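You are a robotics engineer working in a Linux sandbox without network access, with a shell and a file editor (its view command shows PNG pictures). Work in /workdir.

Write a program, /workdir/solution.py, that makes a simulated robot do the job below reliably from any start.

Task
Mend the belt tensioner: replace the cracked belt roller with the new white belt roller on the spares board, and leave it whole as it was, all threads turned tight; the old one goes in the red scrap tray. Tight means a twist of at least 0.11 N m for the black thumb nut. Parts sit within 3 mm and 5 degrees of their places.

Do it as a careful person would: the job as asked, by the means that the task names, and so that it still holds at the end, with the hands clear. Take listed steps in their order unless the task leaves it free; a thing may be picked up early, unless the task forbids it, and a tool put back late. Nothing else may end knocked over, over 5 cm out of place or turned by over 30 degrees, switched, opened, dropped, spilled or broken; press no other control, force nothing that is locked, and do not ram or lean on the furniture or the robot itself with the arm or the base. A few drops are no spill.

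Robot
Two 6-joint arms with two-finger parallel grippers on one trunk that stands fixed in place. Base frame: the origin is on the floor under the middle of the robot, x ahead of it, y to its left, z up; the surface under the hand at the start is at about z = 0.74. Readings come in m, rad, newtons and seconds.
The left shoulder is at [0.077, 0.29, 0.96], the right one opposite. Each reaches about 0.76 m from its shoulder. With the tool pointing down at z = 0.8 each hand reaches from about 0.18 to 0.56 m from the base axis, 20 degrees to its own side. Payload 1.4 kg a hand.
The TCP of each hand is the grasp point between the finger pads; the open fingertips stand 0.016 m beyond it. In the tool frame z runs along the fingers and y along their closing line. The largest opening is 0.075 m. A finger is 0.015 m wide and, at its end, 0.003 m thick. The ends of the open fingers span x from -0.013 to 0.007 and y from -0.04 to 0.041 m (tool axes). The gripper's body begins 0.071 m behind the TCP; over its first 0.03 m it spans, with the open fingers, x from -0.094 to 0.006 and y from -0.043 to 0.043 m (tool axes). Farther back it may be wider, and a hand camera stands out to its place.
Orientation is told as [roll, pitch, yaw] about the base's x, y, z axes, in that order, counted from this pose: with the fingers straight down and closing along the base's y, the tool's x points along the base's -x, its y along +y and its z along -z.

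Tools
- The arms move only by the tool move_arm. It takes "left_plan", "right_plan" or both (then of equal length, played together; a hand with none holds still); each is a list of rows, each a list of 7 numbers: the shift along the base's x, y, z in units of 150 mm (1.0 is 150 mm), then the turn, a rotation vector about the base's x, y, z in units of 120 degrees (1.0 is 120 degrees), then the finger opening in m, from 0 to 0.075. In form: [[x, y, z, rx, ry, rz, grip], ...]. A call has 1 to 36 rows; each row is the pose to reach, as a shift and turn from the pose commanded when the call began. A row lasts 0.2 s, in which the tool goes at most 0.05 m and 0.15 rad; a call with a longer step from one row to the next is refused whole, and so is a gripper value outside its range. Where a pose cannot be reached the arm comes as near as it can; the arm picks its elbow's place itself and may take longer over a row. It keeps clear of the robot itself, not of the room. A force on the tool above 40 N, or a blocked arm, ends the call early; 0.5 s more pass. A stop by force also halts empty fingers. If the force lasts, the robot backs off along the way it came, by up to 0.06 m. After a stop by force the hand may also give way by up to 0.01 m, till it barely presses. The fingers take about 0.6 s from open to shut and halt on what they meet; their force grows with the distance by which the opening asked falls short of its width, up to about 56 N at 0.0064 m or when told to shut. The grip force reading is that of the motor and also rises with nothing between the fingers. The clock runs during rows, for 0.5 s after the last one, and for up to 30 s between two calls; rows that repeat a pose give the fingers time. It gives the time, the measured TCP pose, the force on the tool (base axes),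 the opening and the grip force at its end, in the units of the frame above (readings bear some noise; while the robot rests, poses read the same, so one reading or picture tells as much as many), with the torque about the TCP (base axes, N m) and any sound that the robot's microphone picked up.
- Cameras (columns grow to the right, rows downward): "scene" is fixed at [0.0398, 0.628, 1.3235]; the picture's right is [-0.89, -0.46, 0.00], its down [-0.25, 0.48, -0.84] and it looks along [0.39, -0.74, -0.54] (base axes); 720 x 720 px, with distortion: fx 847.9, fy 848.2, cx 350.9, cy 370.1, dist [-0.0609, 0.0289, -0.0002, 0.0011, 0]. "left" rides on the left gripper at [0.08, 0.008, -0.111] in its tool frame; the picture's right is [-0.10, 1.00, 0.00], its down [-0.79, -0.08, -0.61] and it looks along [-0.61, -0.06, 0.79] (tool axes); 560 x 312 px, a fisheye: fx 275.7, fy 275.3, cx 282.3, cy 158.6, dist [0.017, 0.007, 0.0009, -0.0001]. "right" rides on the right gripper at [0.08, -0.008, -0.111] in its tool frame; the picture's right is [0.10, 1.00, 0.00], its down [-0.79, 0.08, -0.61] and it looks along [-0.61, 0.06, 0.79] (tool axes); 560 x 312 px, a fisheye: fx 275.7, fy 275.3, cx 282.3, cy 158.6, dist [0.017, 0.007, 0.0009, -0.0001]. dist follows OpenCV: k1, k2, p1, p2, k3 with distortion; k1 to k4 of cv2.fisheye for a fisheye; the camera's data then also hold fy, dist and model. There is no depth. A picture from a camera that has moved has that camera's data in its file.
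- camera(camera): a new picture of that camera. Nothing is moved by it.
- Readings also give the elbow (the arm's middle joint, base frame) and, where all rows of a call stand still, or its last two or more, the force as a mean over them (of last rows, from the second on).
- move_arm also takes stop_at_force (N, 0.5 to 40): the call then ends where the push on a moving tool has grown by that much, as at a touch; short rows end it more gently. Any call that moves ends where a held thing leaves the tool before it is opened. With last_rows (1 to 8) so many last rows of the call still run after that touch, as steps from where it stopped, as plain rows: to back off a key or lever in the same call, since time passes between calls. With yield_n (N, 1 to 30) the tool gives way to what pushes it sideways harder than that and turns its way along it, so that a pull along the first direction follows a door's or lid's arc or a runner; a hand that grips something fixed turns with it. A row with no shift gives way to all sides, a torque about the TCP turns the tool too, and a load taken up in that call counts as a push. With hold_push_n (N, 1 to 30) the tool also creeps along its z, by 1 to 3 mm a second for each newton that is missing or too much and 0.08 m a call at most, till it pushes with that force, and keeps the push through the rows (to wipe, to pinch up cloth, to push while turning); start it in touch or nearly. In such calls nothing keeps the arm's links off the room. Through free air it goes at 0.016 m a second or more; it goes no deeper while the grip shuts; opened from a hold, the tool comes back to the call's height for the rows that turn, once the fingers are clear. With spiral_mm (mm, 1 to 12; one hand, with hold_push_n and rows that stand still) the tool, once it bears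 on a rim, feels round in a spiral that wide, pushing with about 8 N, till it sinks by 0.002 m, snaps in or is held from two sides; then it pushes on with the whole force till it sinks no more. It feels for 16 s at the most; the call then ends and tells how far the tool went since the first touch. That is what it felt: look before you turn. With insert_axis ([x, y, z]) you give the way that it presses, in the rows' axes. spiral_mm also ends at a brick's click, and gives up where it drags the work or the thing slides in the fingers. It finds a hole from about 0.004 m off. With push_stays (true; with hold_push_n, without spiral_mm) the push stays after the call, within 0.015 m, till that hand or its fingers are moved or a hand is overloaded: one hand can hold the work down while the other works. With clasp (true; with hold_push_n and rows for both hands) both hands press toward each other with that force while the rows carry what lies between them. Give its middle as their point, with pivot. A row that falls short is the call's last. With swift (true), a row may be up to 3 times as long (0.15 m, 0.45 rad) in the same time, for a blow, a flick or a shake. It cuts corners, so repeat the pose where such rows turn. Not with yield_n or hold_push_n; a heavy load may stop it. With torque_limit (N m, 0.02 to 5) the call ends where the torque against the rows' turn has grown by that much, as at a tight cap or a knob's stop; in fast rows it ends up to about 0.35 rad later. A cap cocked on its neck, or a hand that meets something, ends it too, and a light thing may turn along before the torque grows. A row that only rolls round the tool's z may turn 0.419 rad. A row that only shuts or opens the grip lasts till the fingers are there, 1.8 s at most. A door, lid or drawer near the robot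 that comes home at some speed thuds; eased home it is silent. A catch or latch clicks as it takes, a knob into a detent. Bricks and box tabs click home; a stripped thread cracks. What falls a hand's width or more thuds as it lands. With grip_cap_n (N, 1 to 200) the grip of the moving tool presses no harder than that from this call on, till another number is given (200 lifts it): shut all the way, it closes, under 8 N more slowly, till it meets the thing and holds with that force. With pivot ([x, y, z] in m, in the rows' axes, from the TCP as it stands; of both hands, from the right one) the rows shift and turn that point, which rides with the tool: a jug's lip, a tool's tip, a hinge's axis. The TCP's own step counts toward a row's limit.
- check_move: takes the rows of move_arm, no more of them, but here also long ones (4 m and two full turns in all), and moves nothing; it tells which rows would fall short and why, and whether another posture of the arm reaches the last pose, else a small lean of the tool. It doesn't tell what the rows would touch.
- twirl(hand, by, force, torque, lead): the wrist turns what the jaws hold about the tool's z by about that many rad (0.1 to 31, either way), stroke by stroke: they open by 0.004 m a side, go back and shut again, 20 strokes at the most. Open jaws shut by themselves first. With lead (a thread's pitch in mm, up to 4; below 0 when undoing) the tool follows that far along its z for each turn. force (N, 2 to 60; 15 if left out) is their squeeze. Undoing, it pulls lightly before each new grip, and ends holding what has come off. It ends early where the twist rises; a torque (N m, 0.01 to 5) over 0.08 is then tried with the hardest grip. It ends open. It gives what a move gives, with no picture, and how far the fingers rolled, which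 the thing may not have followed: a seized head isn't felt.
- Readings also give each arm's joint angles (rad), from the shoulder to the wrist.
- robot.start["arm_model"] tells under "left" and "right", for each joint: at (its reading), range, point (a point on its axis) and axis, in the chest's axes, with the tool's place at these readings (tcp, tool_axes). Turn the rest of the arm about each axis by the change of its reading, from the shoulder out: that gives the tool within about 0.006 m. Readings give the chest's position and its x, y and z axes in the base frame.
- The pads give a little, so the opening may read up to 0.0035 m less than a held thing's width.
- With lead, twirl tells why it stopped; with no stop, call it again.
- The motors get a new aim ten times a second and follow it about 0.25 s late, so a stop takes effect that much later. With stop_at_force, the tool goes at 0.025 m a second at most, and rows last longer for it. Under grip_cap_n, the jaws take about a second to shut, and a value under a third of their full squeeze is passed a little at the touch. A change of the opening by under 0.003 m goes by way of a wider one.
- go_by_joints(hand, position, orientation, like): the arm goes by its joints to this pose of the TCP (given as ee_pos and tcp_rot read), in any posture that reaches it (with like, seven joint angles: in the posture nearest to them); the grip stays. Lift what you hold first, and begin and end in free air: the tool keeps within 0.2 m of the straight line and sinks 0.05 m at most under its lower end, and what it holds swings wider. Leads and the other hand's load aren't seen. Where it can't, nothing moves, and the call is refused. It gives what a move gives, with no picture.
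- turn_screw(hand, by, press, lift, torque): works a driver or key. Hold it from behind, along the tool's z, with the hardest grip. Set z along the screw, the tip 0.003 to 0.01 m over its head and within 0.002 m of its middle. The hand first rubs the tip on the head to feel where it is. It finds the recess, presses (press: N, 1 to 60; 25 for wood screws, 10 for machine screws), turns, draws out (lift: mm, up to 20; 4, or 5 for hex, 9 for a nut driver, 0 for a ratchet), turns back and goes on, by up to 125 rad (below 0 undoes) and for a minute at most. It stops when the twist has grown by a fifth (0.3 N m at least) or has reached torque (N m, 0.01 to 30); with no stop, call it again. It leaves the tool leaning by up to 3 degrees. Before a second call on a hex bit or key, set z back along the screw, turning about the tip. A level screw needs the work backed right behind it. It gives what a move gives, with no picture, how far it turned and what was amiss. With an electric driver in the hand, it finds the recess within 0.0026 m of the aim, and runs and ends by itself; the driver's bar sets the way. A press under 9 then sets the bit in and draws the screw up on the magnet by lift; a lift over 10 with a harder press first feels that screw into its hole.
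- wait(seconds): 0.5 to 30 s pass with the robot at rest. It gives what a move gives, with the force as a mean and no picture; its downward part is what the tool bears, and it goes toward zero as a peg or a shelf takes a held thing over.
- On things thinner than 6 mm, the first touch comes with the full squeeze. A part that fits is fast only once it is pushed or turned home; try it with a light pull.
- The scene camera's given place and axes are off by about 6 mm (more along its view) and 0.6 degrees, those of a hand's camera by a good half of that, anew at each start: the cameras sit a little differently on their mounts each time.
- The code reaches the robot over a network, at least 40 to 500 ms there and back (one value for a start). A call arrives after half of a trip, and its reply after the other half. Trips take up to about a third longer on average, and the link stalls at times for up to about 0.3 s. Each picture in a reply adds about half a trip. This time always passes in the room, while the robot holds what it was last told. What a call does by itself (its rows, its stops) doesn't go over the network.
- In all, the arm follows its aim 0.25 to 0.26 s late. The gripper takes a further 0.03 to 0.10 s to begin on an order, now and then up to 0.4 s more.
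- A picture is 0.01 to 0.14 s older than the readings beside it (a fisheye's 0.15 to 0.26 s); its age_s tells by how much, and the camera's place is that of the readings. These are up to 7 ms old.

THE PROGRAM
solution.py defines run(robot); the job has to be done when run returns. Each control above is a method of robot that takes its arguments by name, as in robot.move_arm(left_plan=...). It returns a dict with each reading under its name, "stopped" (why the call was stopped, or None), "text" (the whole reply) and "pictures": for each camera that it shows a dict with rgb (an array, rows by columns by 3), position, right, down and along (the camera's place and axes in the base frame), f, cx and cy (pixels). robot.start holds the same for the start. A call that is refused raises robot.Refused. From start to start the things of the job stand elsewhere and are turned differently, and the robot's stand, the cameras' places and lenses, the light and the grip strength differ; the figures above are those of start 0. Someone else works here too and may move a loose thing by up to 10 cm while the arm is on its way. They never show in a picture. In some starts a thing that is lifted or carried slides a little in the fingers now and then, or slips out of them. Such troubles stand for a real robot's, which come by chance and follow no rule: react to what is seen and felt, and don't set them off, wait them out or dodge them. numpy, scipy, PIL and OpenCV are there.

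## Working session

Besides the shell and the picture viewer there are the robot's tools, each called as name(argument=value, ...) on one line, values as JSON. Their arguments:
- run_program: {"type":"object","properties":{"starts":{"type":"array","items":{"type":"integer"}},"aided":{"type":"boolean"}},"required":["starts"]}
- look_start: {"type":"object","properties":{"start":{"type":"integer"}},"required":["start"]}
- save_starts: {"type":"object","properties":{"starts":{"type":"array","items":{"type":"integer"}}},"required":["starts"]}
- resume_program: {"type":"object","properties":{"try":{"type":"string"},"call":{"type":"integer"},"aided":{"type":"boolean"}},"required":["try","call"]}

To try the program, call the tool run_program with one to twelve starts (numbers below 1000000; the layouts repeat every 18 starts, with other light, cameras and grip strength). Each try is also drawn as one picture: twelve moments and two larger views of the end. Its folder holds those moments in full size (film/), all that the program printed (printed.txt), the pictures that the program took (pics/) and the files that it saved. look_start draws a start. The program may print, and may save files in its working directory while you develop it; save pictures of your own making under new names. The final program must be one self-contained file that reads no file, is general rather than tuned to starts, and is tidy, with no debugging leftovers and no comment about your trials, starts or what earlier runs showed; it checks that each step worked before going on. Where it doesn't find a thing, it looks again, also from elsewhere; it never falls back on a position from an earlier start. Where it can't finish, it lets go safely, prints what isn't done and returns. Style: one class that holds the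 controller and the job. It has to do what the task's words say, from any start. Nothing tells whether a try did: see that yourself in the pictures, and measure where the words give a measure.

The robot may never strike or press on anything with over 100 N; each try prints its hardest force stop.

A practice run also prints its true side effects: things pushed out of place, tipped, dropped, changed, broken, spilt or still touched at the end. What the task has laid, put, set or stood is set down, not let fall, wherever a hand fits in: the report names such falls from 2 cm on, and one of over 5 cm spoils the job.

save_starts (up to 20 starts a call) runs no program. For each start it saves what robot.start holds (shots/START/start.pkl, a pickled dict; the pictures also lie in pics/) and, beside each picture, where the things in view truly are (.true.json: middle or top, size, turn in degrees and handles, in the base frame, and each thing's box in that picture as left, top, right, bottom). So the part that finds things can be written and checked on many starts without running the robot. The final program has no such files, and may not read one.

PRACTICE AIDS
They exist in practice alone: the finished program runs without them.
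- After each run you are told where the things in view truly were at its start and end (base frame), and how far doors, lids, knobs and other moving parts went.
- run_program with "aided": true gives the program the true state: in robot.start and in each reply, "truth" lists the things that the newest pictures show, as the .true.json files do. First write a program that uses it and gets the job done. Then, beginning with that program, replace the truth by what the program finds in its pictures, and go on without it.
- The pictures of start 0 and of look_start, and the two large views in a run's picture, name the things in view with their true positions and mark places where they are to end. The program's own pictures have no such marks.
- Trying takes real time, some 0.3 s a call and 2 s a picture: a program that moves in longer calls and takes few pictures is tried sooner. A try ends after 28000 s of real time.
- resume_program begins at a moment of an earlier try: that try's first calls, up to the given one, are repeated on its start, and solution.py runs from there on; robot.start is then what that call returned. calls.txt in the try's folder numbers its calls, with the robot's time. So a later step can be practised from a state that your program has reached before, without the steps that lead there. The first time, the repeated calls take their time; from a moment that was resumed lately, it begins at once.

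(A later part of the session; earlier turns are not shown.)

```bash
cd /workdir; sed -n 1,420p dev/job.py
```

```text
"""Mend the belt tensioner: swap its cracked roller for the new one.

The arms' readings are off by centimetres, so the hand cameras guide every step.
Edge models of the things are fitted to the pictures, and each sight of the
tensioner also refines an error model of the arm that looked.

Lengths are in m and angles in rad. A pose is a 4 x 4 matrix in the base frame;
a thing's own frame stands on the middle of its underside.
"""
from collections import namedtuple
from functools import lru_cache, partial
from types import SimpleNamespace

import cv2
import numpy as np
from numpy.linalg import inv, norm
from scipy.ndimage import binary_opening, distance_transform_edt, gaussian_filter1d, maximum_filter
from scipy.spatial.transform import Rotation

DEG = np.pi / 180
ORIGIN = np.zeros(3)
UP = np.array([0.0, 0.0, 1.0])
FINGERS_DOWN = np.diag([-1.0, 1.0, -1.0])

# ---------------------------------------------------------------- the things

# An upright prism with a rounded rectangular outline. Where it has a cue, its
# outline is sought in pictures: cue . rgb is greater inside than outside.
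Solid = namedtuple("Solid", "x y half_x half_y radius bottom top cue weight front",
                   defaults=(None, 1.0, True))
# A thing is searched for by the colour and shape of its patch, then fitted by its solids.
Thing = namedtuple("Thing", "name colour patch solids")


def disc(x, y, radius, *rest):
    return Solid(x, y, radius, radius, radius, *rest)


def stacked(solids, x, z):
    return tuple(s._replace(x=x, bottom=s.bottom + z, top=s.top + z) for s in solids)


ANY, DARK, BLUE, NOT_BLUE = (0, 0, 0), (-0.33, -0.33, -0.33), (0, 0, 1), (0, 0, -1)
RED, NOT_RED, YELLOW, GREY = (1, -1, 0), (-1, 0, 0), (1, 0, -1), (0.95, -1.05, -0.05)

# Mean and spread of log(r / g), log(b / g) and log(g), all relative to the table.
TABLE_COLOUR = (0, 0, -0.05), (0.05, 0.05, 0.3)
ORANGE = (0.57, -0.62, -0.15), (0.13, 0.15, 0.4)
SCARLET = (1.0, -0.1, -0.8), (0.2, 0.15, 0.5)
WOOD = (0.19, -0.26, 0.15), (0.06, 0.07, 0.3)
WHITE = (0.08, -0.05, 0.42), (0.08, 0.08, 0.2)
BROWN = (0.2, -0.35, -0.25), (0.08, 0.1, 0.35)
BLACK = (0.09, -0.03, -1.1), (0.1, 0.1, 0.35)
SHADE = 0.8   # by how much the hand's shadow lowers log(g)

TABLE_Z = 0.74
POST_X = 0.038        # the cracked roller's post, along the tensioner
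ROLLER_SEAT = 0.043   # heights on that post, above the table
NUT_SEAT = 0.064      # also the top of the shoulder that the roller slides over
STUD_TOP = 0.073
THREAD_LENGTH = 0.006
PITCH = 0.001
TIGHT_TWIST = 0.11
LOOSENING_GRIP = 40
ATTEMPTS = 10

SPOOL = (disc(0, 0, 0.018, 0, 0.0025), disc(0, 0, 0.015, 0.0025, 0.0175),
         disc(0, 0, 0.018, 0.0175, 0.02))
NEW_ROLLER = Thing("white roller", WHITE, disc(0, 0, 0.018, 0, 0.018), SPOOL + (
    disc(0, 0, 0.018, 0.0025, 0.0025, BLUE, 0.5), disc(0, 0, 0.018, 0.02, 0.02, ANY),
    disc(0, 0, 0.0055, 0.02, 0.02, NOT_BLUE)))
OLD_ROLLER = Thing("cracked roller", BROWN, disc(0, 0, 0.02, 0, 0.012), (
    disc(0, 0, 0.018, 0, 0.0025, ANY), SPOOL[1], SPOOL[2],
    disc(0, 0, 0.018, 0.02, 0.02, ANY), disc(0, 0, 0.0055, 0.02, 0.02, DARK, 0.5)))
NUT = Thing("thumb nut", BLACK, disc(0, 0, 0.014, 0, 0.01), (
    disc(0, 0, 0.008, 0, 0.0047), disc(0, 0, 0.0128, 0.0047, 0.016, DARK, 0.7),
    disc(0, 0, 0.005, 0.0163, 0.0163, YELLOW)))
PLATE = Solid(0, 0, 0.0619, 0.0219, 0.008, 0.0338, 0.04, RED)
TENSIONER = Thing("tensioner", ORANGE, PLATE, (
    Solid(0, 0, 0.08, 0.05, 0.005, 0, 0.0117, GREY, 0.3, False),
    Solid(0, 0, 0.075, 0.02, 0.001, 0.012, 0.034), PLATE,
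    disc(0, -0.012, 0.004, 0.0406, 0.0406, NOT_RED), disc(0, 0.012, 0.004, 0.0406, 0.0406, NOT_RED),
    *stacked(SPOOL, -POST_X, ROLLER_SEAT), *stacked(NUT.solids, -POST_X, NUT_SEAT),
    disc(POST_X, 0, 0.018, 0.04, 0.063), disc(POST_X, 0, 0.013, 0.063, 0.087)))
TRAY = Thing("scrap tray", SCARLET, Solid(0, 0, 0.065, 0.055, 0.005, 0, 0.018),
             (Solid(0, 0, 0.065, 0.055, 0.005, 0, 0.03, RED),))
TRAY_FLOOR = 0.004
TRAY_WALLS = (Solid(0, 0, 0.065, 0.055, 0, 0, TRAY_FLOOR),
              *(Solid(x, 0, 0.003, 0.055, 0, 0, 0.03) for x in (-0.062, 0.062)),
              *(Solid(0, y, 0.065, 0.003, 0, 0, 0.03) for y in (-0.052, 0.052)))
BOARD = Thing("spares board", WOOD, Solid(0, 0, 0.055, 0.055, 0.001, 0, 0.009),
              (Solid(0, 0, 0.055, 0.055, 0.001, 0.009, 0.009, YELLOW),
               Solid(0, 0, 0.055, 0.055, 0.001, 0, 0.009), disc(0, 0, 0.004, 0.009, 0.015)))

# How a part is held: its width, the grasp point's height on it, the squeeze and the opening.
Hold = namedtuple("Hold", "width height force opening")
HOLDS = {NUT: Hold(0.0256, 0.0125, 25, 0.042), NEW_ROLLER: Hold(0.036, 0.017, 45, 0.056),
         OLD_ROLLER: Hold(0.036, 0.017, 45, 0.056)}

# ---------------------------------------------------------------- the hands

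JOINTS = [0, 1, 3, 4, 5, 6]
ROW_UNITS = np.repeat([0.15, 120 * DEG], 3)
# An arm's errors: each joint's offset and scale, then a shift and turn of the tool.
ARM_SPREAD = np.repeat([0.035, 0.015, 0.002, 0.005], [6, 6, 3, 3])
TRAVEL_HEIGHT = 0.125
FULLY_OPEN = 0.075
GRASP_POINT = np.array([-0.001, 0.0, 0.007])
BODY = np.array([(x, y, z) for x in (-0.094, 0.008) for y in np.linspace(-0.07, 0.07, 5)
                 for z in (-0.066, -0.1)])
LEANS = np.arange(5, 41, 5) * DEG       # of the fingers, away from the robot
SWINGS = np.arange(-90, 91, 10) * DEG   # of the hand, from straight out
# Silhouettes of the left hand's two open fingers in mm: the outer edge as
# (thickness, z) at x = 6, the pad's slanted edge as (x, z). The right hand mirrors them.
FINGER_BACKS = {
    -1: [(3.23, 11.91), (4.56, 4.55), (6.05, -4.11), (7.53, -11.97), (10.54, -19.24),
         (14.73, -29.2), (18.52, -38.26)],
    1: [(4.13, 8.21), (5.64, 0.04), (7.02, -8.7), (9.73, -17.07), (13.05, -24.63),
        (17.28, -34.87), (21.24, -44.32)]}
FINGER_PADS = {
    -1: [(-4.27, 15.05), (-6.32, 13.55), (-11.16, 8.05), (-15.79, 3.05), (-20.87, -3.95),
         (-24.8, -9.97), (-30.79, -18.96)],
    1: [(-2.85, 13.7), (-5.4, 12.18), (-10.08, 6.66), (-14.91, 1.65), (-19.51, -5.36),
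        (-22.85, -11.36), (-28.14, -20.36)]}
# Places to look from, for the left hand: x, y, height above the table, lean, heading.
LOOKOUTS = [(0.27, 0.16, 0.25, 0, 0), (0.30, 0.05, 0.24, 0, -15 * DEG),
            (0.30, 0.30, 0.25, 0, -10 * DEG), (0.39, 0.16, 0.21, 5 * DEG, -20 * DEG),
            (0.33, 0.08, 0.21, 0, -70 * DEG)]
STAND = (0.18, 0.88)   # the robot's own stand reaches this far ahead and this high
PARKING = (0.28, 0.36, 0.26, 0, 0)

# The table as a map of square cells.
CELL = 0.002
MAP_X, MAP_Y = np.meshgrid(np.arange(0.12, 0.76, CELL), np.arange(-0.56, 0.56, CELL), indexing="ij")
MAP = np.dstack([MAP_X, MAP_Y])
WORK_AREA = (MAP_X > 0.28) & (MAP_X < 0.55) & (np.abs(MAP_Y) < 0.3)

Setback = type("Setback", (Exception,), {"__doc__": "A step went wrong and has to be begun again."})

# ---------------------------------------------------------------- geometry


def turn(vector):
    return cv2.Rodrigues(np.array(vector, float))[0]


def frame(axes=np.eye(3), origin=ORIGIN):
    pose = np.eye(4)
    pose[:3, :3], pose[:3, 3] = axes, origin
    return pose


def carry(pose, points):
    return np.asarray(points) @ pose[:3, :3].T + pose[:3, 3]


def raised(pose, height):
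    return frame(origin=height * UP) @ pose


def moved(pose, step, about=ORIGIN):
    """The pose shifted by step[:3] and turned by step[3:] about a point of its own frame."""
    axes, pivot = turn(step[3:]), carry(pose, about)
    return frame(axes, pivot - axes @ pivot + step[:3]) @ pose


def gap(goal, pose, about=ORIGIN):
    """The step with which moved() takes the pose to the goal."""
    return np.r_[carry(goal, about) - carry(pose, about),
                 Rotation.from_matrix(goal[:3, :3] @ pose[:3, :3].T).as_rotvec()]


def slant(pose):
    return np.arccos(np.clip(pose[2, 2], -1, 1))


def swivel(start, end):
    """The least rotation from one unit vector to another."""
    axis = np.cross(start, end)
    return turn(axis / (norm(axis) + 1e-12) * np.arctan2(norm(axis), start @ end))


def hand_axes(lean, heading):
    return turn(heading * UP) @ turn([0, -lean, 0]) @ FINGERS_DOWN


def line(start, end, pace=0.03):
    step = gap(end, start)
    count = int(np.ceil(max(norm(step[:3]) / pace, norm(step[3:]) / 0.12, 1)))
    return [moved(start, step * k / count) for k in range(1, count + 1)]


def forward(chain, joints):
    """The tool's pose at these joint angles, and the joints' axes and points."""
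    pose, axes, points = np.eye(4), [], []
    for axis, point, angle in zip(chain.axes, chain.points, joints - chain.zero):
        axes.append(pose[:3, :3] @ axis)
        points.append(carry(pose, point))
        rotation = turn(axis * angle)
        pose = pose @ frame(rotation, point - rotation @ point)
    return pose @ chain.tool, np.array(axes), np.array(points)


def backward(chain, goal, joints):
    """Joint angles that bring the tool as near to the goal as it comes, and the rest of the way."""
    for _ in range(14):
        pose, axes, points = forward(chain, joints)
        miss = gap(goal, pose)
        if norm(miss) < 2e-4:
            break
        rates = np.c_[np.cross(axes, pose[:3, 3] - points), axes].T
        step = rates.T @ np.linalg.solve(rates @ rates.T + 1e-5 * np.eye(6), miss)
        joints = joints + step * min(1, 0.5 / np.abs(step).max())
    return joints, norm(miss)


def grip_on(part, lean):
    """The part's pose in the frame of a tool that holds it with this lean."""
    axes = hand_axes(lean, 0)
    return inv(frame(axes, HOLDS[part].height * UP - axes @ GRASP_POINT))


def finger_corners(opening):
    """The corners of the two fingers, in the tool frame."""
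    corners = np.array([(7, 0, 16), (7, 4, 14), (-6, 0, 16), (-12, 0, 9), (-60, 0, -65),
                        (7, 25, -50), (7, 27, -70), (7, 0, -70)]) / 1000 + [0, opening / 2, 0]
    return corners, corners * [1, -1, 1]


@lru_cache(None)
def hand_points(opening):
    """Points all over the fingers, the gripper's body and its camera, in the tool frame."""
    parts = [np.linspace(corners[a], corners[b], 7) for corners in finger_corners(opening)
             for a, b in ((0, 7), (1, 5), (2, 4), (5, 6))]
    for xs, ys, zs in (((-0.094, 0.008), (-0.05, 0.05), (-0.1, -0.071)),
                       ((0.065, 0.108), (-0.025, 0.025), (-0.14, -0.098))):
        grid = np.meshgrid(np.linspace(*xs, 5), np.linspace(*ys, 5), zs)
        parts.append(np.stack(grid, -1).reshape(-1, 3))
    return np.vstack(parts)

# ---------------------------------------------------------------- solids and their edges


def distance_beside(solid, points):
    """How far points lie outside the solid's outline, seen from above."""
    beyond = (np.abs(points[..., :2] - [solid.x, solid.y])
              - [solid.half_x - solid.radius, solid.half_y - solid.radius])
    return norm(np.maximum(beyond, 0), axis=-1) + np.minimum(beyond.max(-1), 0) - solid.radius


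@lru_cache(None)
def outline(solid):
    """Points round the solid's outline, about 3 mm apart, and their outward normals."""
    straight = np.array([solid.half_x, solid.half_y]) - solid.radius
    arc_count = max(3, round(solid.radius * np.pi / 2 / 0.003))
    points, normals = [], []
    for k, signs in enumerate([(1, 1), (-1, 1), (-1, -1), (1, -1)]):
        angles = (k + (np.arange(arc_count) + 0.5) / arc_count) * np.pi / 2
        normals.append(np.c_[np.cos(angles), np.sin(angles)])
        points.append(straight * signs + solid.radius * normals[-1])
        length = 2 * straight[k % 2]
        count = round(length / 0.003)
        outward = np.array([np.cos((k + 1) * np.pi / 2), np.sin((k + 1) * np.pi / 2)])
        along = np.outer((np.arange(count) + 0.5) * length / max(count, 1), [-outward[1], outward[0]])
        normals.append(np.tile(outward, (count, 1)))
        points.append(straight * signs + solid.radius * outward + along)
    flat = [(0, 0), (0, 1)]
    return np.pad(np.vstack(points) + [solid.x, solid.y], flat), np.pad(np.vstack(normals), flat)


def hides(solid, points, eye):
    """Which points the solid covers, seen from the eye."""
    rays = eye - points
    rise = np.where(np.abs(rays[:, 2:]) < 1e-6, 1e-6, rays[:, 2:])
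    span = np.sort(([solid.bottom, solid.top + 0.0007] - points[:, 2:]) / rise, 1).clip(0, 1)
    steps = span[:, :1] + np.diff(span) * np.linspace(0.02, 1, 14)
    nearest = distance_beside(solid, points[:, None] + steps[..., None] * rays[:, None]).min(1)
    return (np.diff(span)[:, 0] > 1e-4) & (points[:, 2] < solid.top - 1e-4) & (nearest < 0.0007)


def solid_edges(solids, eye):
    """The visible edges, as rows of point, tangent, outward direction, cue and weight."""
    rows = []
    for solid in (s for s in solids if s.cue):
        points, normals = outline(solid)
        facing = (((eye - points) * normals).sum(1) > 0) & (solid.top > solid.bottom)
        points = points + np.outer(np.where(facing, solid.bottom, solid.top), UP)
        edges = np.c_[points, np.cross(UP, normals), normals][~facing | solid.front]
        if solid.half_x == solid.radius and solid.top - solid.bottom > 0.005:
            sight = (eye - [solid.x, solid.y, 0]) * [1, 1, 0]
            angle = np.arccos(min(1, solid.radius / norm(sight)))
            for normal in (turn(sign * angle * UP) @ sight / norm(sight) for sign in (-1, 1)):
                foot = solid.radius * normal + [solid.x, solid.y, 0]
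                heights = np.linspace(solid.bottom + 0.002, solid.top - 0.002, 4)
                edges = np.vstack([edges, [np.r_[foot + z * UP, UP, normal] for z in heights]])
        for other in solids:
            if other is not solid and other.top > other.bottom:
                edges = edges[~hides(other, edges[:, :3], eye)]
        rows.append(np.c_[edges, np.tile([*solid.cue, solid.weight], (len(edges), 1))])
    return np.vstack(rows)


def finger_edges(side):
    """The edges of a hand's open fingers, in the rows of solid_edges()."""
    rows = []
    for finger in (-1, 1):
        outward = np.array([0, side * finger, 0])
        back, pad = np.array(FINGER_BACKS[finger]) / 1000, np.array(FINGER_PADS[finger]) / 1000
        for corners, normal in ((np.outer(back[:, 1], UP) + np.outer(back[:, 0], outward)
                                 + [0.006, 0, 0], outward),
                                (np.insert(pad, 1, 0, axis=1), -outward)):
            corners = corners + outward * FULLY_OPEN / 2
            for start, along in zip(corners, np.diff(corners, axis=0)):
                rows += [np.r_[start + along * share, along / norm(along), normal, DARK, 1]
                         for share in (0.125, 0.375, 0.625, 0.875)]
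    return np.array(rows)

# ---------------------------------------------------------------- pictures


def make_view(picture):
    axes = Rotation.from_matrix(np.array([picture[k] for k in ("right", "down", "along")]).T)
    rgb = picture["rgb"].astype(np.float32)
    return SimpleNamespace(rgb=rgb, pose=frame(axes.as_matrix(), picture["position"]),
                           focal=np.array([picture["f"], picture["fy"]]), lens=picture["dist"],
                           centre=np.array([picture["cx"], picture["cy"]]),
                           blind=np.zeros(rgb.shape[:2], bool))


def project(view, points):
    """The pixels at which a fisheye view shows these points."""
    points = carry(inv(view.pose), points)
    off_axis = norm(points[..., :2], axis=-1, keepdims=True) + 1e-12
    angle = np.arctan2(off_axis, points[..., 2:])
    angle = angle * np.polyval([*view.lens[::-1], 1], angle * angle)
    return points[..., :2] * angle / off_axis * view.focal + view.centre


def sample(image, pixels, outside=0):
    return cv2.remap(image, pixels.astype(np.float32), None, cv2.INTER_LINEAR,
                     borderValue=(outside,) * 3)


def covered(view, hulls, border=3):
    """The pixels covered by the convex hulls of these sets of points."""
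    mask = np.zeros(view.blind.shape, np.uint8)
    for points in hulls:
        pixels = np.round(project(view, points)).astype(np.int32)
        cv2.fillConvexPoly(mask, cv2.convexHull(pixels), 1)
    return cv2.dilate(mask, np.ones((2 * border + 1,) * 2, np.uint8)) > 0


def hulls_of(solids, pose):
    return [carry(pose, np.vstack([outline(s)[0] + z * UP for z in (s.bottom, s.top)])) for s in solids]


def altered(view, **changes):
    return SimpleNamespace(**{**vars(view), **changes})


def blinded(view, hulls, border=3):
    """The view with whatever lies within these hulls left out."""
    return altered(view, blind=view.blind | covered(view, hulls, border))


def tints(rgb):
    """Colours without their brightness: log(r / g) and log(b / g)."""
    return np.log((rgb[..., ::2] + 8) / (rgb[..., 1:2] + 8))


def likeness(view, colour, shade=0.0):
    """How well each pixel matches the colour, from 0 to 1, if it may lie in so much shade."""
    brightness = np.log((view.rgb[..., 1] + 8) / (view.table[1] + 8))
    off = np.dstack([tints(view.rgb) - tints(view.table), brightness]) - colour[0]
    off[..., 2] -= off[..., 2].clip(-shade, 0)
    off /= colour[1]
    return np.exp(-0.5 * (off ** 2).sum(2)).astype(np.float32)


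def share_of(view, part, pose):
    """The share of a part's outline that has the part's colour."""
    inside = covered(view, hulls_of(part.solids[1:2], pose), 0) & ~view.blind
    return np.mean(likeness(view, part.colour, SHADE)[inside] > 0.1) if inside.any() else 0


def mapped(view, image, z):
    """The image laid on the map at this height, and the cells that the view shows."""
    pixels = project(view, np.dstack([MAP, np.full(MAP_X.shape, z)]))
    return sample(image, pixels), sample(view.blind.astype(np.float32), pixels, 1) < 0.01


def bare_cells(view, table, shade=0.0):
    """The map's cells that the view shows as bare table, and all that it shows."""
    like, shown = mapped(view, likeness(view, TABLE_COLOUR, shade), table)
    return shown & (like > 0.1), shown


def candidates(view, thing, table, count=6):
    """Upright poses amid open ground at which the view shows the thing's colour and shape."""
    patch = thing.patch
    like, shown = mapped(view, likeness(view, thing.colour), table + patch.top)
    like = np.where(shown, np.minimum(2 * like, 1), 0.25).astype(np.float32)
    size = int((np.hypot(patch.half_x, patch.half_y) + 0.016) / CELL)
    grid = np.dstack(np.mgrid[-size:size + 1, -size:size + 1]) * CELL
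    headings = [0] if patch.radius == patch.half_x else np.arange(-180, 0, 9) * DEG
    scores = []
    for heading in headings:
        distance = distance_beside(patch, grid @ turn(heading * UP)[:2, :2])
        inside, around = distance < 0, (distance > 0.005) & (distance < 0.016)
        scores.append(cv2.filter2D(like, -1, inside / inside.sum() - around / around.sum()))
    ground = np.max([likeness(view, colour) for colour in (TABLE_COLOUR, WOOD, SCARLET)], axis=0)
    ground, shown = mapped(view, ground, table)
    ground, shown = (cv2.blur(cells.astype(np.float32), (3 * size,) * 2)
                     for cells in (shown & (ground > 0.1), shown))
    best = np.max(scores, 0) * (ground > 0.25 * shown)
    peaks = np.argwhere((best == maximum_filter(best, size)) & (best > 0.15))
    return [frame(turn(headings[np.argmax([s[i, j] for s in scores])] * UP), [*MAP[i, j], table])
            for i, j in sorted(peaks, key=lambda peak: -best[tuple(peak)])[:count]]
```

```bash
cd /workdir; sed -n 420,860p dev/job.py
```

```text
def edges_in_view(view, edges_from, pose):
    """The model's edge points that the view shows, with their pixels and picture normals."""
    edges = edges_from(carry(inv(pose), view.pose[:3, 3]))
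    pixels, along, outward = (project(view, carry(pose, edges[:, :3] + 1e-4 * step))
                              for step in (0, edges[:, 3:6], edges[:, 6:9]))
    normals = (along - pixels)[:, ::-1] * [1, -1]
    normals *= np.sign((normals * (outward - pixels)).sum(1, keepdims=True))
    normals /= norm(normals, axis=1, keepdims=True) + 1e-12
    limit = np.array(view.blind.shape[::-1]) - 4
    column, row = np.round(pixels).clip(0, limit).astype(int).T
    shown = (pixels > 3).all(1) & (pixels < limit).all(1) & ~view.blind[row, column]
    return edges[shown], pixels[shown], normals[shown]


def contrast(slopes, cues):
    """How strongly colour slopes, taken outward across edges, speak for the edges' cues."""
    return np.where(cues.any(-1), -(slopes * cues).sum(-1), 0.5 * norm(slopes, axis=-1))


def slide_onto(view, edges_from, pose, reach):
    """The pose, slid across the picture by up to so many pixels to where its edges show best."""
    edges, pixels, normals = edges_in_view(view, edges_from, pose)
    if not len(edges):
        return pose
    smooth = cv2.GaussianBlur(view.rgb, (0, 0), 1.5)
    across, down = (np.pad(np.gradient(smooth, axis=axis) * ~view.blind[..., None],
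                           [(reach, reach), (reach, reach), (0, 0)]) for axis in (1, 0))
    score = 0
    for edge, (column, row), normal in zip(edges, np.round(pixels).astype(int), normals):
        window = np.s_[row:row + 2 * reach + 1, column:column + 2 * reach + 1]
        slopes = across[window] * normal[0] + down[window] * normal[1]
        score = score + edge[12] * contrast(slopes, edge[9:12]).clip(-2, 5)
    shift = np.array(np.unravel_index(score.argmax(), score.shape))[::-1] - reach
    middle = carry(pose, edges[:, :3].mean(0))
    sideways = np.linalg.svd([middle - view.pose[:3, 3]])[2][1:]
    rates = (project(view, middle + 0.001 * sideways) - project(view, middle)) / 0.001
    return frame(origin=np.linalg.solve(rates.T, shift) @ sideways) @ pose


def fit(view, edges_from, pose, spread, prior=None, about=ORIGIN, reaches=(8, 6, 4, 3, 2.5, 2.5)):
    """Fit a model's edges to the view, holding it to the prior pose within the spread.

    Gives the pose, the share of the edges that was found, their number and the
    information that they hold about the pose.
    """
    prior = pose if prior is None else prior
    stiffness = 1 / np.square(spread)
    for reach in reaches:
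        edges, pixels, normals = edges_in_view(view, edges_from, pose)
        if len(edges) < 12:
            return SimpleNamespace(pose=pose, quality=0.0, count=0, information=np.diag(stiffness))
        steps = np.arange(-reach - 3, reach + 3.01, 0.5)
        lines = pixels[:, None] + steps[:, None] * normals[:, None]
        lines = lines.clip(1, np.array(view.blind.shape[::-1]) - 2)
        profiles = sum(sample(view.rgb, lines + side * normals[:, None, ::-1] * [1, -1])
                       for side in (-1, 0, 1)) / 3
        strength = contrast(2 * gaussian_filter1d(profiles, 1.4, axis=1, order=1), edges[:, None, 9:12])
        peaks = (strength == maximum_filter(strength, (1, 3))) & (np.abs(steps) <= reach)
        scores = np.where(peaks, strength * np.exp(-0.5 * (steps / reach) ** 2), 0)
        rows, best = np.arange(len(edges)), scores.argmax(1).clip(1, len(steps) - 2)
        before, peak, after = (strength[rows, best + k] for k in (-1, 0, 1))
        offsets = steps[best] + (0.25 * (before - after)
                                 / np.minimum(before - 2 * peak + after, -1e-6)).clip(-0.5, 0.5)
        found = ((scores[rows, best] - 1) / 4).clip(0, 1)

        def misses(trial):
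            return ((project(view, carry(trial, edges[:, :3])) - pixels) * normals).sum(1) - offsets

        for scale, power in ((0.5, 1), (0.22, 1), (0.22, 2), (0.22, 2)):
            miss = misses(pose)
            rates = np.array([misses(moved(pose, 1e-4 * e, about)) - miss for e in np.eye(6)]) / 1e-4
            weighted = rates * found * edges[:, 12] / (1 + (miss / (reach * scale)) ** 2) ** power
            information = weighted @ rates.T + np.diag(stiffness)
            pull = weighted @ miss + gap(pose, prior, about) * stiffness
            pose = moved(pose, -np.linalg.solve(information, pull), about)
    quality = np.average((np.abs(misses(pose)) < 1) & (found > 0.2), weights=edges[:, 12])
    return SimpleNamespace(pose=pose, quality=quality, count=len(edges), information=information)


def fit_thing(view, thing, pose, spread, slide=0):
    """Fit a thing that is expected at the pose, first sliding it by up to so many pixels."""
    edges_from = partial(solid_edges, thing.solids)
    start = slide_onto(view, edges_from, pose, slide) if slide else pose
    return fit(view, edges_from, start, spread, pose, thing.patch.top * UP)


def spread_of(sideways, height, tilt, spin=0.2):
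    return np.array([sideways, sideways, height, tilt, tilt, spin])

# ---------------------------------------------------------------- the controller and the job


class Mender:
    def __init__(self, robot):
        self.robot, self.reading = robot, robot.start
        self.hands = [self.make_hand("left", 1, np.s_[4:22]), self.make_hand("right", -1, np.s_[22:40])]
        # The tensioner's place and heading, followed by the errors of the two arms.
        self.estimate = np.r_[0, 0, TABLE_Z, 0, np.zeros(36)]
        self.doubt = np.diag(np.r_[0, 0, 0.005, 0, ARM_SPREAD, ARM_SPREAD] ** 2)
        self.heading_known = False
        self.stack = {}    # the heights of the parts on the post
        self.places = {}   # the poses of all other things
        self.bare = np.zeros(MAP_X.shape, bool)
        self.clearance = np.ones(MAP_X.shape)   # from whatever else stands on the table
        self.tight = False

    def make_hand(self, name, side, terms):
        model = self.reading["arm_model"][name]
        chest = frame(np.transpose(self.reading["chest axes"]), self.reading["chest position"])
        axes = np.array(model["axis"])[JOINTS] @ chest[:3, :3].T
        tool_axes = Rotation.from_matrix(np.transpose(model["tool_axes"])).as_matrix()
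        chain = SimpleNamespace(axes=axes / norm(axes, axis=1, keepdims=True),
                                points=carry(chest, model["point"])[JOINTS],
                                zero=np.array(model["at"])[JOINTS],
                                tool=chest @ frame(tool_axes, model["tcp"]))
        hand = SimpleNamespace(name=name, side=side, terms=terms, chain=chain,
                               limits=np.array(model["range"])[JOINTS], opening=FULLY_OPEN,
                               mount=None, tint=None, held=None, grip=None, parked=False, balked=[])
        hand.command = hand.last_fix = self.read(hand)
        return hand

    # ------------------------------------------------------------ where things are

    def read(self, hand):
        """The tool's pose as the motors tell it."""
        axes = Rotation.from_euler("xyz", self.reading[f"{hand.name}_tcp_rot"]).as_matrix()
        return frame(axes @ FINGERS_DOWN, self.reading[f"{hand.name}_ee_pos"])

    def joints(self, hand):
        return np.array(self.reading[f"{hand.name}_joint angles"])[JOINTS]

    def width(self, hand):
        return self.reading[f"{hand.name}_gripper_width"]

    def twist(self, hand):
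        return self.reading[f"{hand.name}_torque"][2]

    def correction(self, hand, joints, change=0):
        """What takes the pose that is read at these joint angles to the true one."""
        offset, scale, rest = (self.estimate + change)[hand.terms].reshape(3, 6)
        true = forward(hand.chain, joints + offset + scale * (joints - hand.chain.zero))[0]
        return moved(true, rest) @ inv(forward(hand.chain, joints)[0])

    def tool(self, hand):
        return self.correction(hand, self.joints(hand)) @ self.read(hand)

    def solve(self, hand, goal):
        """The joint readings at which the tool is truly at the goal, and by how much it misses."""
        offset, scale, _ = self.estimate[hand.terms].reshape(3, 6)
        zero = hand.chain.zero
        joints, miss = backward(hand.chain, goal, zero)
        return zero + (joints - offset - zero) / (1 + scale), miss

    def aim(self, hand, goal):
        return inv(self.correction(hand, self.solve(hand, goal)[0])) @ goal

    @property
    def table(self):
        return self.estimate[2]

    def tensioner(self, change=0):
        x, y, z, heading = (self.estimate + change)[:4]
        return frame(turn(heading * UP), [x, y, z])

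    def on_post(self, height):
        return self.tensioner() @ frame(origin=[POST_X, 0, height])

    def pose_of(self, thing):
        return self.on_post(self.stack[thing]) if thing in self.stack else self.places[thing]

    def held_height(self, hand):
        """How high above the table the held part's underside is."""
        return (self.tool(hand) @ hand.grip)[2, 3] - self.table

    def holds(self, hand, part):
        return -0.005 < self.width(hand) - HOLDS[part].width < 0.003

    def obstacles(self):
        """Every known solid on the table, with the pose of the thing that it belongs to."""
        things = {TENSIONER: self.tensioner(), **self.places}
        return [(solid, pose) for thing, pose in things.items()
                for solid in (TRAY_WALLS if thing is TRAY else thing.solids) if solid.top > solid.bottom]

    def room(self):
        """How far each cell of the map is from the known things."""
        cells = np.dstack([MAP, np.zeros(MAP_X.shape)])
        return np.min([distance_beside(solid, carry(inv(place), cells))
                       for solid, place in self.obstacles()], axis=0)

    def in_tray(self, part):
        if part not in self.places or TRAY not in self.places:
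            return False
        middle = carry(inv(self.places[TRAY]) @ self.places[part], part.patch.top / 2 * UP)
        return distance_beside(TRAY.patch, middle) < -0.01

    # ------------------------------------------------------------ moving

    def play(self, hand, poses, opening=None, **options):
        """Command the arm through these poses. Tells whether it was stopped on the way."""
        hand.opening = hand.opening if opening is None else opening
        for first in range(0, len(poses), 36):
            batch = poses[first:first + 36]
            rows = [[*(gap(pose, hand.command) / ROW_UNITS).tolist(), hand.opening] for pose in batch]
            self.reading = self.robot.move_arm(**{f"{hand.name}_plan": rows}, **options)
            stopped = self.reading["stopped"] or "out of reach" in self.reading["text"]
            hand.command = self.read(hand) if stopped else batch[-1]
            if stopped:
                return True
        return False

    def check_hold(self, hand):
        if hand.held and not self.holds(hand, hand.held):
            raise Setback(f"the {hand.held.name} slipped out of the fingers")

    def move(self, hand, goals, opening=None, pace=0.03, lag=ORIGIN, rest=3, **options):
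        """Take the tool through these true poses and let it come to rest."""
        poses = [hand.command]
        for goal in goals:
            poses += line(poses[-1], frame(origin=lag) @ self.aim(hand, goal), pace)
        stopped = self.play(hand, poses[1:] + poses[-1:] * rest, opening, **options)
        self.check_hold(hand)
        if stopped and not options:
            hand.balked.append(goals[-1])
            raise Setback(f"the {hand.name} arm was stopped")
        return stopped

    def lag(self, hand):
        return hand.command[:3, 3] - self.read(hand)[:3, 3]

    def glide(self, hand, goal):
        """Go slowly over the goal and down to it, making up for how far the soft arm trails its command."""
        over = raised(goal, max(0, self.tool(hand)[2, 3] - goal[2, 3]))
        self.move(hand, [over, goal], pace=0.006, lag=self.lag(hand))

    def travel(self, hand, goal, opening=None):
        """Go to the goal above everything on the table, with the other arm out of the way."""
        for other in self.hands:
            if other is not hand:
                self.park(other)
        self.cross(hand, goal, opening)

    def cross(self, hand, goal, opening=None):
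        hand.parked = False
        ends = [raised(pose, max(0, self.table + TRAVEL_HEIGHT - pose[2, 3]))
                for pose in (self.tool(hand), goal)]
        self.move(hand, ends + [goal], opening)
        if norm(self.lag(hand)) > 0.008 and self.strain(hand, goal) < np.inf:
            hand.command = self.read(hand)

    def hover(self, goal):
        """A pose drawn back from the goal along the fingers, from which the camera sees it well."""
        above = raised(goal, 0.03)
        return above @ frame(origin=max(0, self.table + TRAVEL_HEIGHT - above[2, 3]) / above[2, 2] * UP)

    def station(self, hand, x, y, height, lean, heading):
        return frame(hand_axes(lean, hand.side * heading), [x, hand.side * y, self.table + height])

    def park(self, hand):
        if not hand.parked:
            self.cross(hand, self.station(hand, *PARKING))
            hand.parked = True

    def press(self, hand, rows, force, **options):
        """Push down with this force, or pull up if it is negative, and then ease off."""
        way = -np.sign(force)
        if not self.play(hand, [hand.command] * rows, insert_axis=[0, 0, way], hold_push_n=abs(force), **options):
            # The push leaves the command beyond what was told; a stop sets it to the reading.
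            self.play(hand, [raised(hand.command, -way * 0.001 * k) for k in range(1, 7)], stop_at_force=0.5)
            hand.command = self.read(hand)
        self.check_hold(hand)

    def clamp(self, hand, part, force=None):
        """Shut the fingers on the part, which centres it between them, and note how it sits."""
        seen, middle = inv(self.tool(hand)) @ self.pose_of(part), HOLDS[part].height * UP
        axes = hand_axes(np.arctan2(-seen[0, 2], -seen[2, 2]), 0).T
        hand.grip = frame(axes, carry(seen, middle) * [1, 0, 1] - axes @ middle)
        self.play(hand, [hand.command], 0.0, grip_cap_n=force or HOLDS[part].force)
        if not self.holds(hand, part):
            self.play(hand, [hand.command] * 3)
        if not self.holds(hand, part):
            self.release(hand, part)
            raise Setback(f"the fingers missed the {part.name}")

    def release(self, hand, part):
        hand.held = None
        self.play(hand, [hand.command], HOLDS[part].opening)

    # ------------------------------------------------------------ planning

    def facing(self, hand, pose, swing):
        """A round part's pose, spun so that it heads away from the arm's base by the swing."""
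        x, y = pose[:2, 3] - hand.chain.points[0, :2]
        return frame(swivel(UP, pose[:3, 2]) @ turn((np.arctan2(y, x) + swing) * UP), pose[:3, 3])

    def strain(self, hand, goal):
        """How awkward a pose is for the arm; infinite if it is out of reach."""
        joints, miss = self.solve(hand, goal)
        links = np.diff(forward(hand.chain, joints)[2][1:4], axis=0)
        stretch = norm(links.sum(0)) / norm(links, axis=1).sum()
        room = min((joints - hand.limits[:, 0]).min(), (hand.limits[:, 1] - joints).min())
        if miss > 0.001 or stretch > 0.975 or room < 0.08:
            return np.inf
        read, _, points = forward(hand.chain, joints)
        stand = min((carry(read, hand_points(FULLY_OPEN))[:, ::2] - STAND).max(1).min(),
                    points[3, 0] - STAND[0] - 0.02)
        balked = sum(np.exp(-norm(gap(goal, pose) / np.repeat([0.04, 0.3], 3))) for pose in hand.balked)
        return (np.exp((stretch - 0.94) / 0.025) + 2 * np.exp(-room / 0.15) + 2 * np.exp(-stand / 0.012)
                + 0.2 * joints[-1] ** 2 + 10 * balked)

    def crowding(self, part, pose, tool):
        """How near a hand round the part comes to other things; infinite if it would touch them."""
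        points = hand_points(HOLDS[part].opening)
        margins = 0.08 * norm(points - GRASP_POINT, axis=1) - 0.004
        points, middle = carry(tool, points), carry(pose, part.patch.top / 2 * UP)
        gaps = [(points[:, 2] - min(pose[2, 3], middle[2] - 0.005) - margins).min()]
        for solid, place in self.obstacles():
            local = carry(inv(place), np.vstack([points, middle]))
            beside = distance_beside(solid, local)
            if beside[-1] > 0 and place[2, 3] + solid.top > pose[2, 3]:
                over = np.maximum(local[:-1, 2] - solid.top, 0)
                gaps.append((np.hypot(np.maximum(beside[:-1], 0), over) - margins.clip(0.002)).min())
        if min(gaps) < 0:
            return np.inf
        cells = ((points[:, :2] - MAP[0, 0]) / CELL).astype(int).clip(0, np.subtract(MAP_X.shape, 1))
        gaps.append((self.clearance[tuple(cells.T)] + 0.4 * (points[:, 2] - self.table)).min())
        return 2 * np.exp(-gaps[0] / 0.004) + 4 * np.exp(-min(gaps[1:]) / 0.01)

    def cost(self, hand, part, pose, grip, swing):
        """The cost of having the part in this grip at this pose, with the hand swung so far."""
        pose = self.facing(hand, pose, swing)
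        tool = pose @ inv(grip)
        cost = self.crowding(part, pose, tool)
        for height in (0, 0.04):
            if cost < np.inf:
                cost += self.strain(hand, raised(tool, height)) / 2
        return cost + ((np.pi - slant(tool) - 10 * DEG) / (25 * DEG)) ** 2

    def best_swing(self, hand, part, pose, grip):
        return min((self.cost(hand, part, pose, grip, swing), swing) for swing in SWINGS[::2])

    def plan_carry(self, part, goal):
        """The hand, grip and swing with which to pick the part up so that it can be put at the goal."""
        plans = []
        for hand in self.hands:
            for grip in (grip_on(part, lean) for lean in LEANS):
                cost, swing = self.best_swing(hand, part, self.pose_of(part), grip)
                if cost < np.inf:
                    plans.append((cost + self.best_swing(hand, part, goal, grip)[0], hand, grip, swing))
        cost, *plan = min(plans, key=lambda plan: plan[0], default=[np.inf])
        return plan if cost < np.inf else None

    def plan_strokes(self, hands, grips):
        """The hand, the grip and the range of swings with which to turn the nut on the post."""
        plans = []
        for hand in hands:
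            for grip in grips:
                costs = [self.cost(hand, NUT, self.on_post(NUT_SEAT), grip, swing) for swing in SWINGS]
                plans += [(np.mean(costs[first:first + span + 1]) + 30 / span, hand, grip,
                           SWINGS[first], SWINGS[first + span])
                          for span in range(3, 14) for first in range(len(SWINGS) - span)]
        cost, *plan = min(plans, key=lambda plan: plan[0])
        if cost == np.inf:
            raise Setback("no hand can turn the thumb nut where it is")
        return plan

    def free_spot(self, hand, part, grip):
        """A bare place on the table that this hand reaches, and if possible the other one too."""
        room = np.minimum(self.room(), distance_transform_edt(self.bare) * CELL)
        costs = (norm(MAP - self.on_post(0)[:2, 3], axis=2) / 0.1 + 8 * np.exp(-room / 0.03))[::10, ::10]
        costs[room[::10, ::10] < 0.035] = np.inf
        spots = []
        for index in np.argsort(costs, axis=None)[:40]:
            spot = frame(origin=[*MAP[::10, ::10].reshape(-1, 2)[index], self.table])
            cost = costs.flat[index] + self.best_swing(hand, part, spot, grip)[0]
            others = [self.cost(other, part, spot, grip_on(part, 20 * DEG), 0) for other in self.hands]
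            spots.append((cost + min(max(others), 3) / 2, spot))
        cost, spot = min(spots, key=lambda spot: spot[0])
        if cost == np.inf:
            raise Setback(f"there is no room to put the {part.name} down")
        return spot

    # ------------------------------------------------------------ seeing

    def shoot(self, hand):
        view = make_view(self.robot.camera(camera=hand.name)["pictures"][hand.name])
        view.hand, view.joints, view.read = hand, self.joints(hand), self.read(hand)
        view.opening, view.pose = self.width(hand), inv(view.read) @ view.pose
        return view

    def calibrate(self, hand, views):
        """Find from the open fingers how the camera sits on the hand, and how it tints the table."""
        edges = finger_edges(hand.side)
        sights = [fit(view, lambda eye: edges, np.eye(4), np.repeat([0.003, 0.004], 3),
                      reaches=(12, 8, 5, 3, 2.5)) for view in views]
        steps = [gap(sight.pose, np.eye(4)) for sight in sights if sight.quality > 0.7]
        if not steps:
            raise Setback(f"the {hand.name} camera does not show its fingers")
        hand.mount = inv(moved(np.eye(4), np.median(steps, axis=0))) @ views[0].pose
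        maps = [mapped(view, view.rgb, self.table) for view in map(self.placed, views)]
        hand.tint = np.median(np.vstack([tints(rgb[shown & WORK_AREA]) for rgb, shown in maps]), axis=0)

    def placed(self, shot):
        """The shot as a view from its true place, with the hand left out."""
        tool = self.correction(shot.hand, shot.joints) @ shot.read
        view = altered(shot, pose=tool @ shot.hand.mount, tool=tool)
        return blinded(view, [carry(tool, points) for points in (*finger_corners(view.opening), BODY)])

    def develop(self, shot):
        """The placed view, with a note of the colour that the table has in it."""
        view = self.placed(shot)
        rgb, shown = mapped(view, view.rgb, self.table)
        off = norm(tints(rgb[shown]) - shot.hand.tint, axis=1)
        return altered(view, table=np.median(rgb[shown][off < off.min() + 0.05], axis=0))

    def unobstructed(self, view, thing, pose):
        """The view without the held part and without whatever stands before a thing at this pose."""
        hand, hulls = view.hand, []
        if hand.held:
            hulls += hulls_of(hand.held.solids, view.tool @ hand.grip)
        middle = carry(pose, thing.patch.top * UP)
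        for solid, place in self.obstacles():
            foot = carry(inv(place), middle)
            eye = carry(inv(place), view.pose[:3, 3])
            nearer = distance_beside(solid, eye) < norm((eye - foot)[:2]) - 0.01
            if thing is not TENSIONER and thing not in self.stack and nearer \
                    and distance_beside(solid, foot) > 0.005 and solid.top > 0.01 \
                    and place is not self.places.get(thing):
                hulls += hulls_of([solid], place)
        return blinded(view, hulls)

    def sight_tensioner(self, view, slide):
        view = self.unobstructed(view, TENSIONER, self.tensioner())
        return fit_thing(view, TENSIONER, self.tensioner(), spread_of(0.02, 0.02, 0.1), slide)

    def fix(self, shot, slide):
        """Refine the arm's errors and the tensioner's place from a shot. Tells whether it was seen."""
        hand, view = shot.hand, self.placed(shot)
        sight = self.sight_tensioner(view, slide)
        if sight.quality < 0.6 or sight.count < 60:
            return False
```

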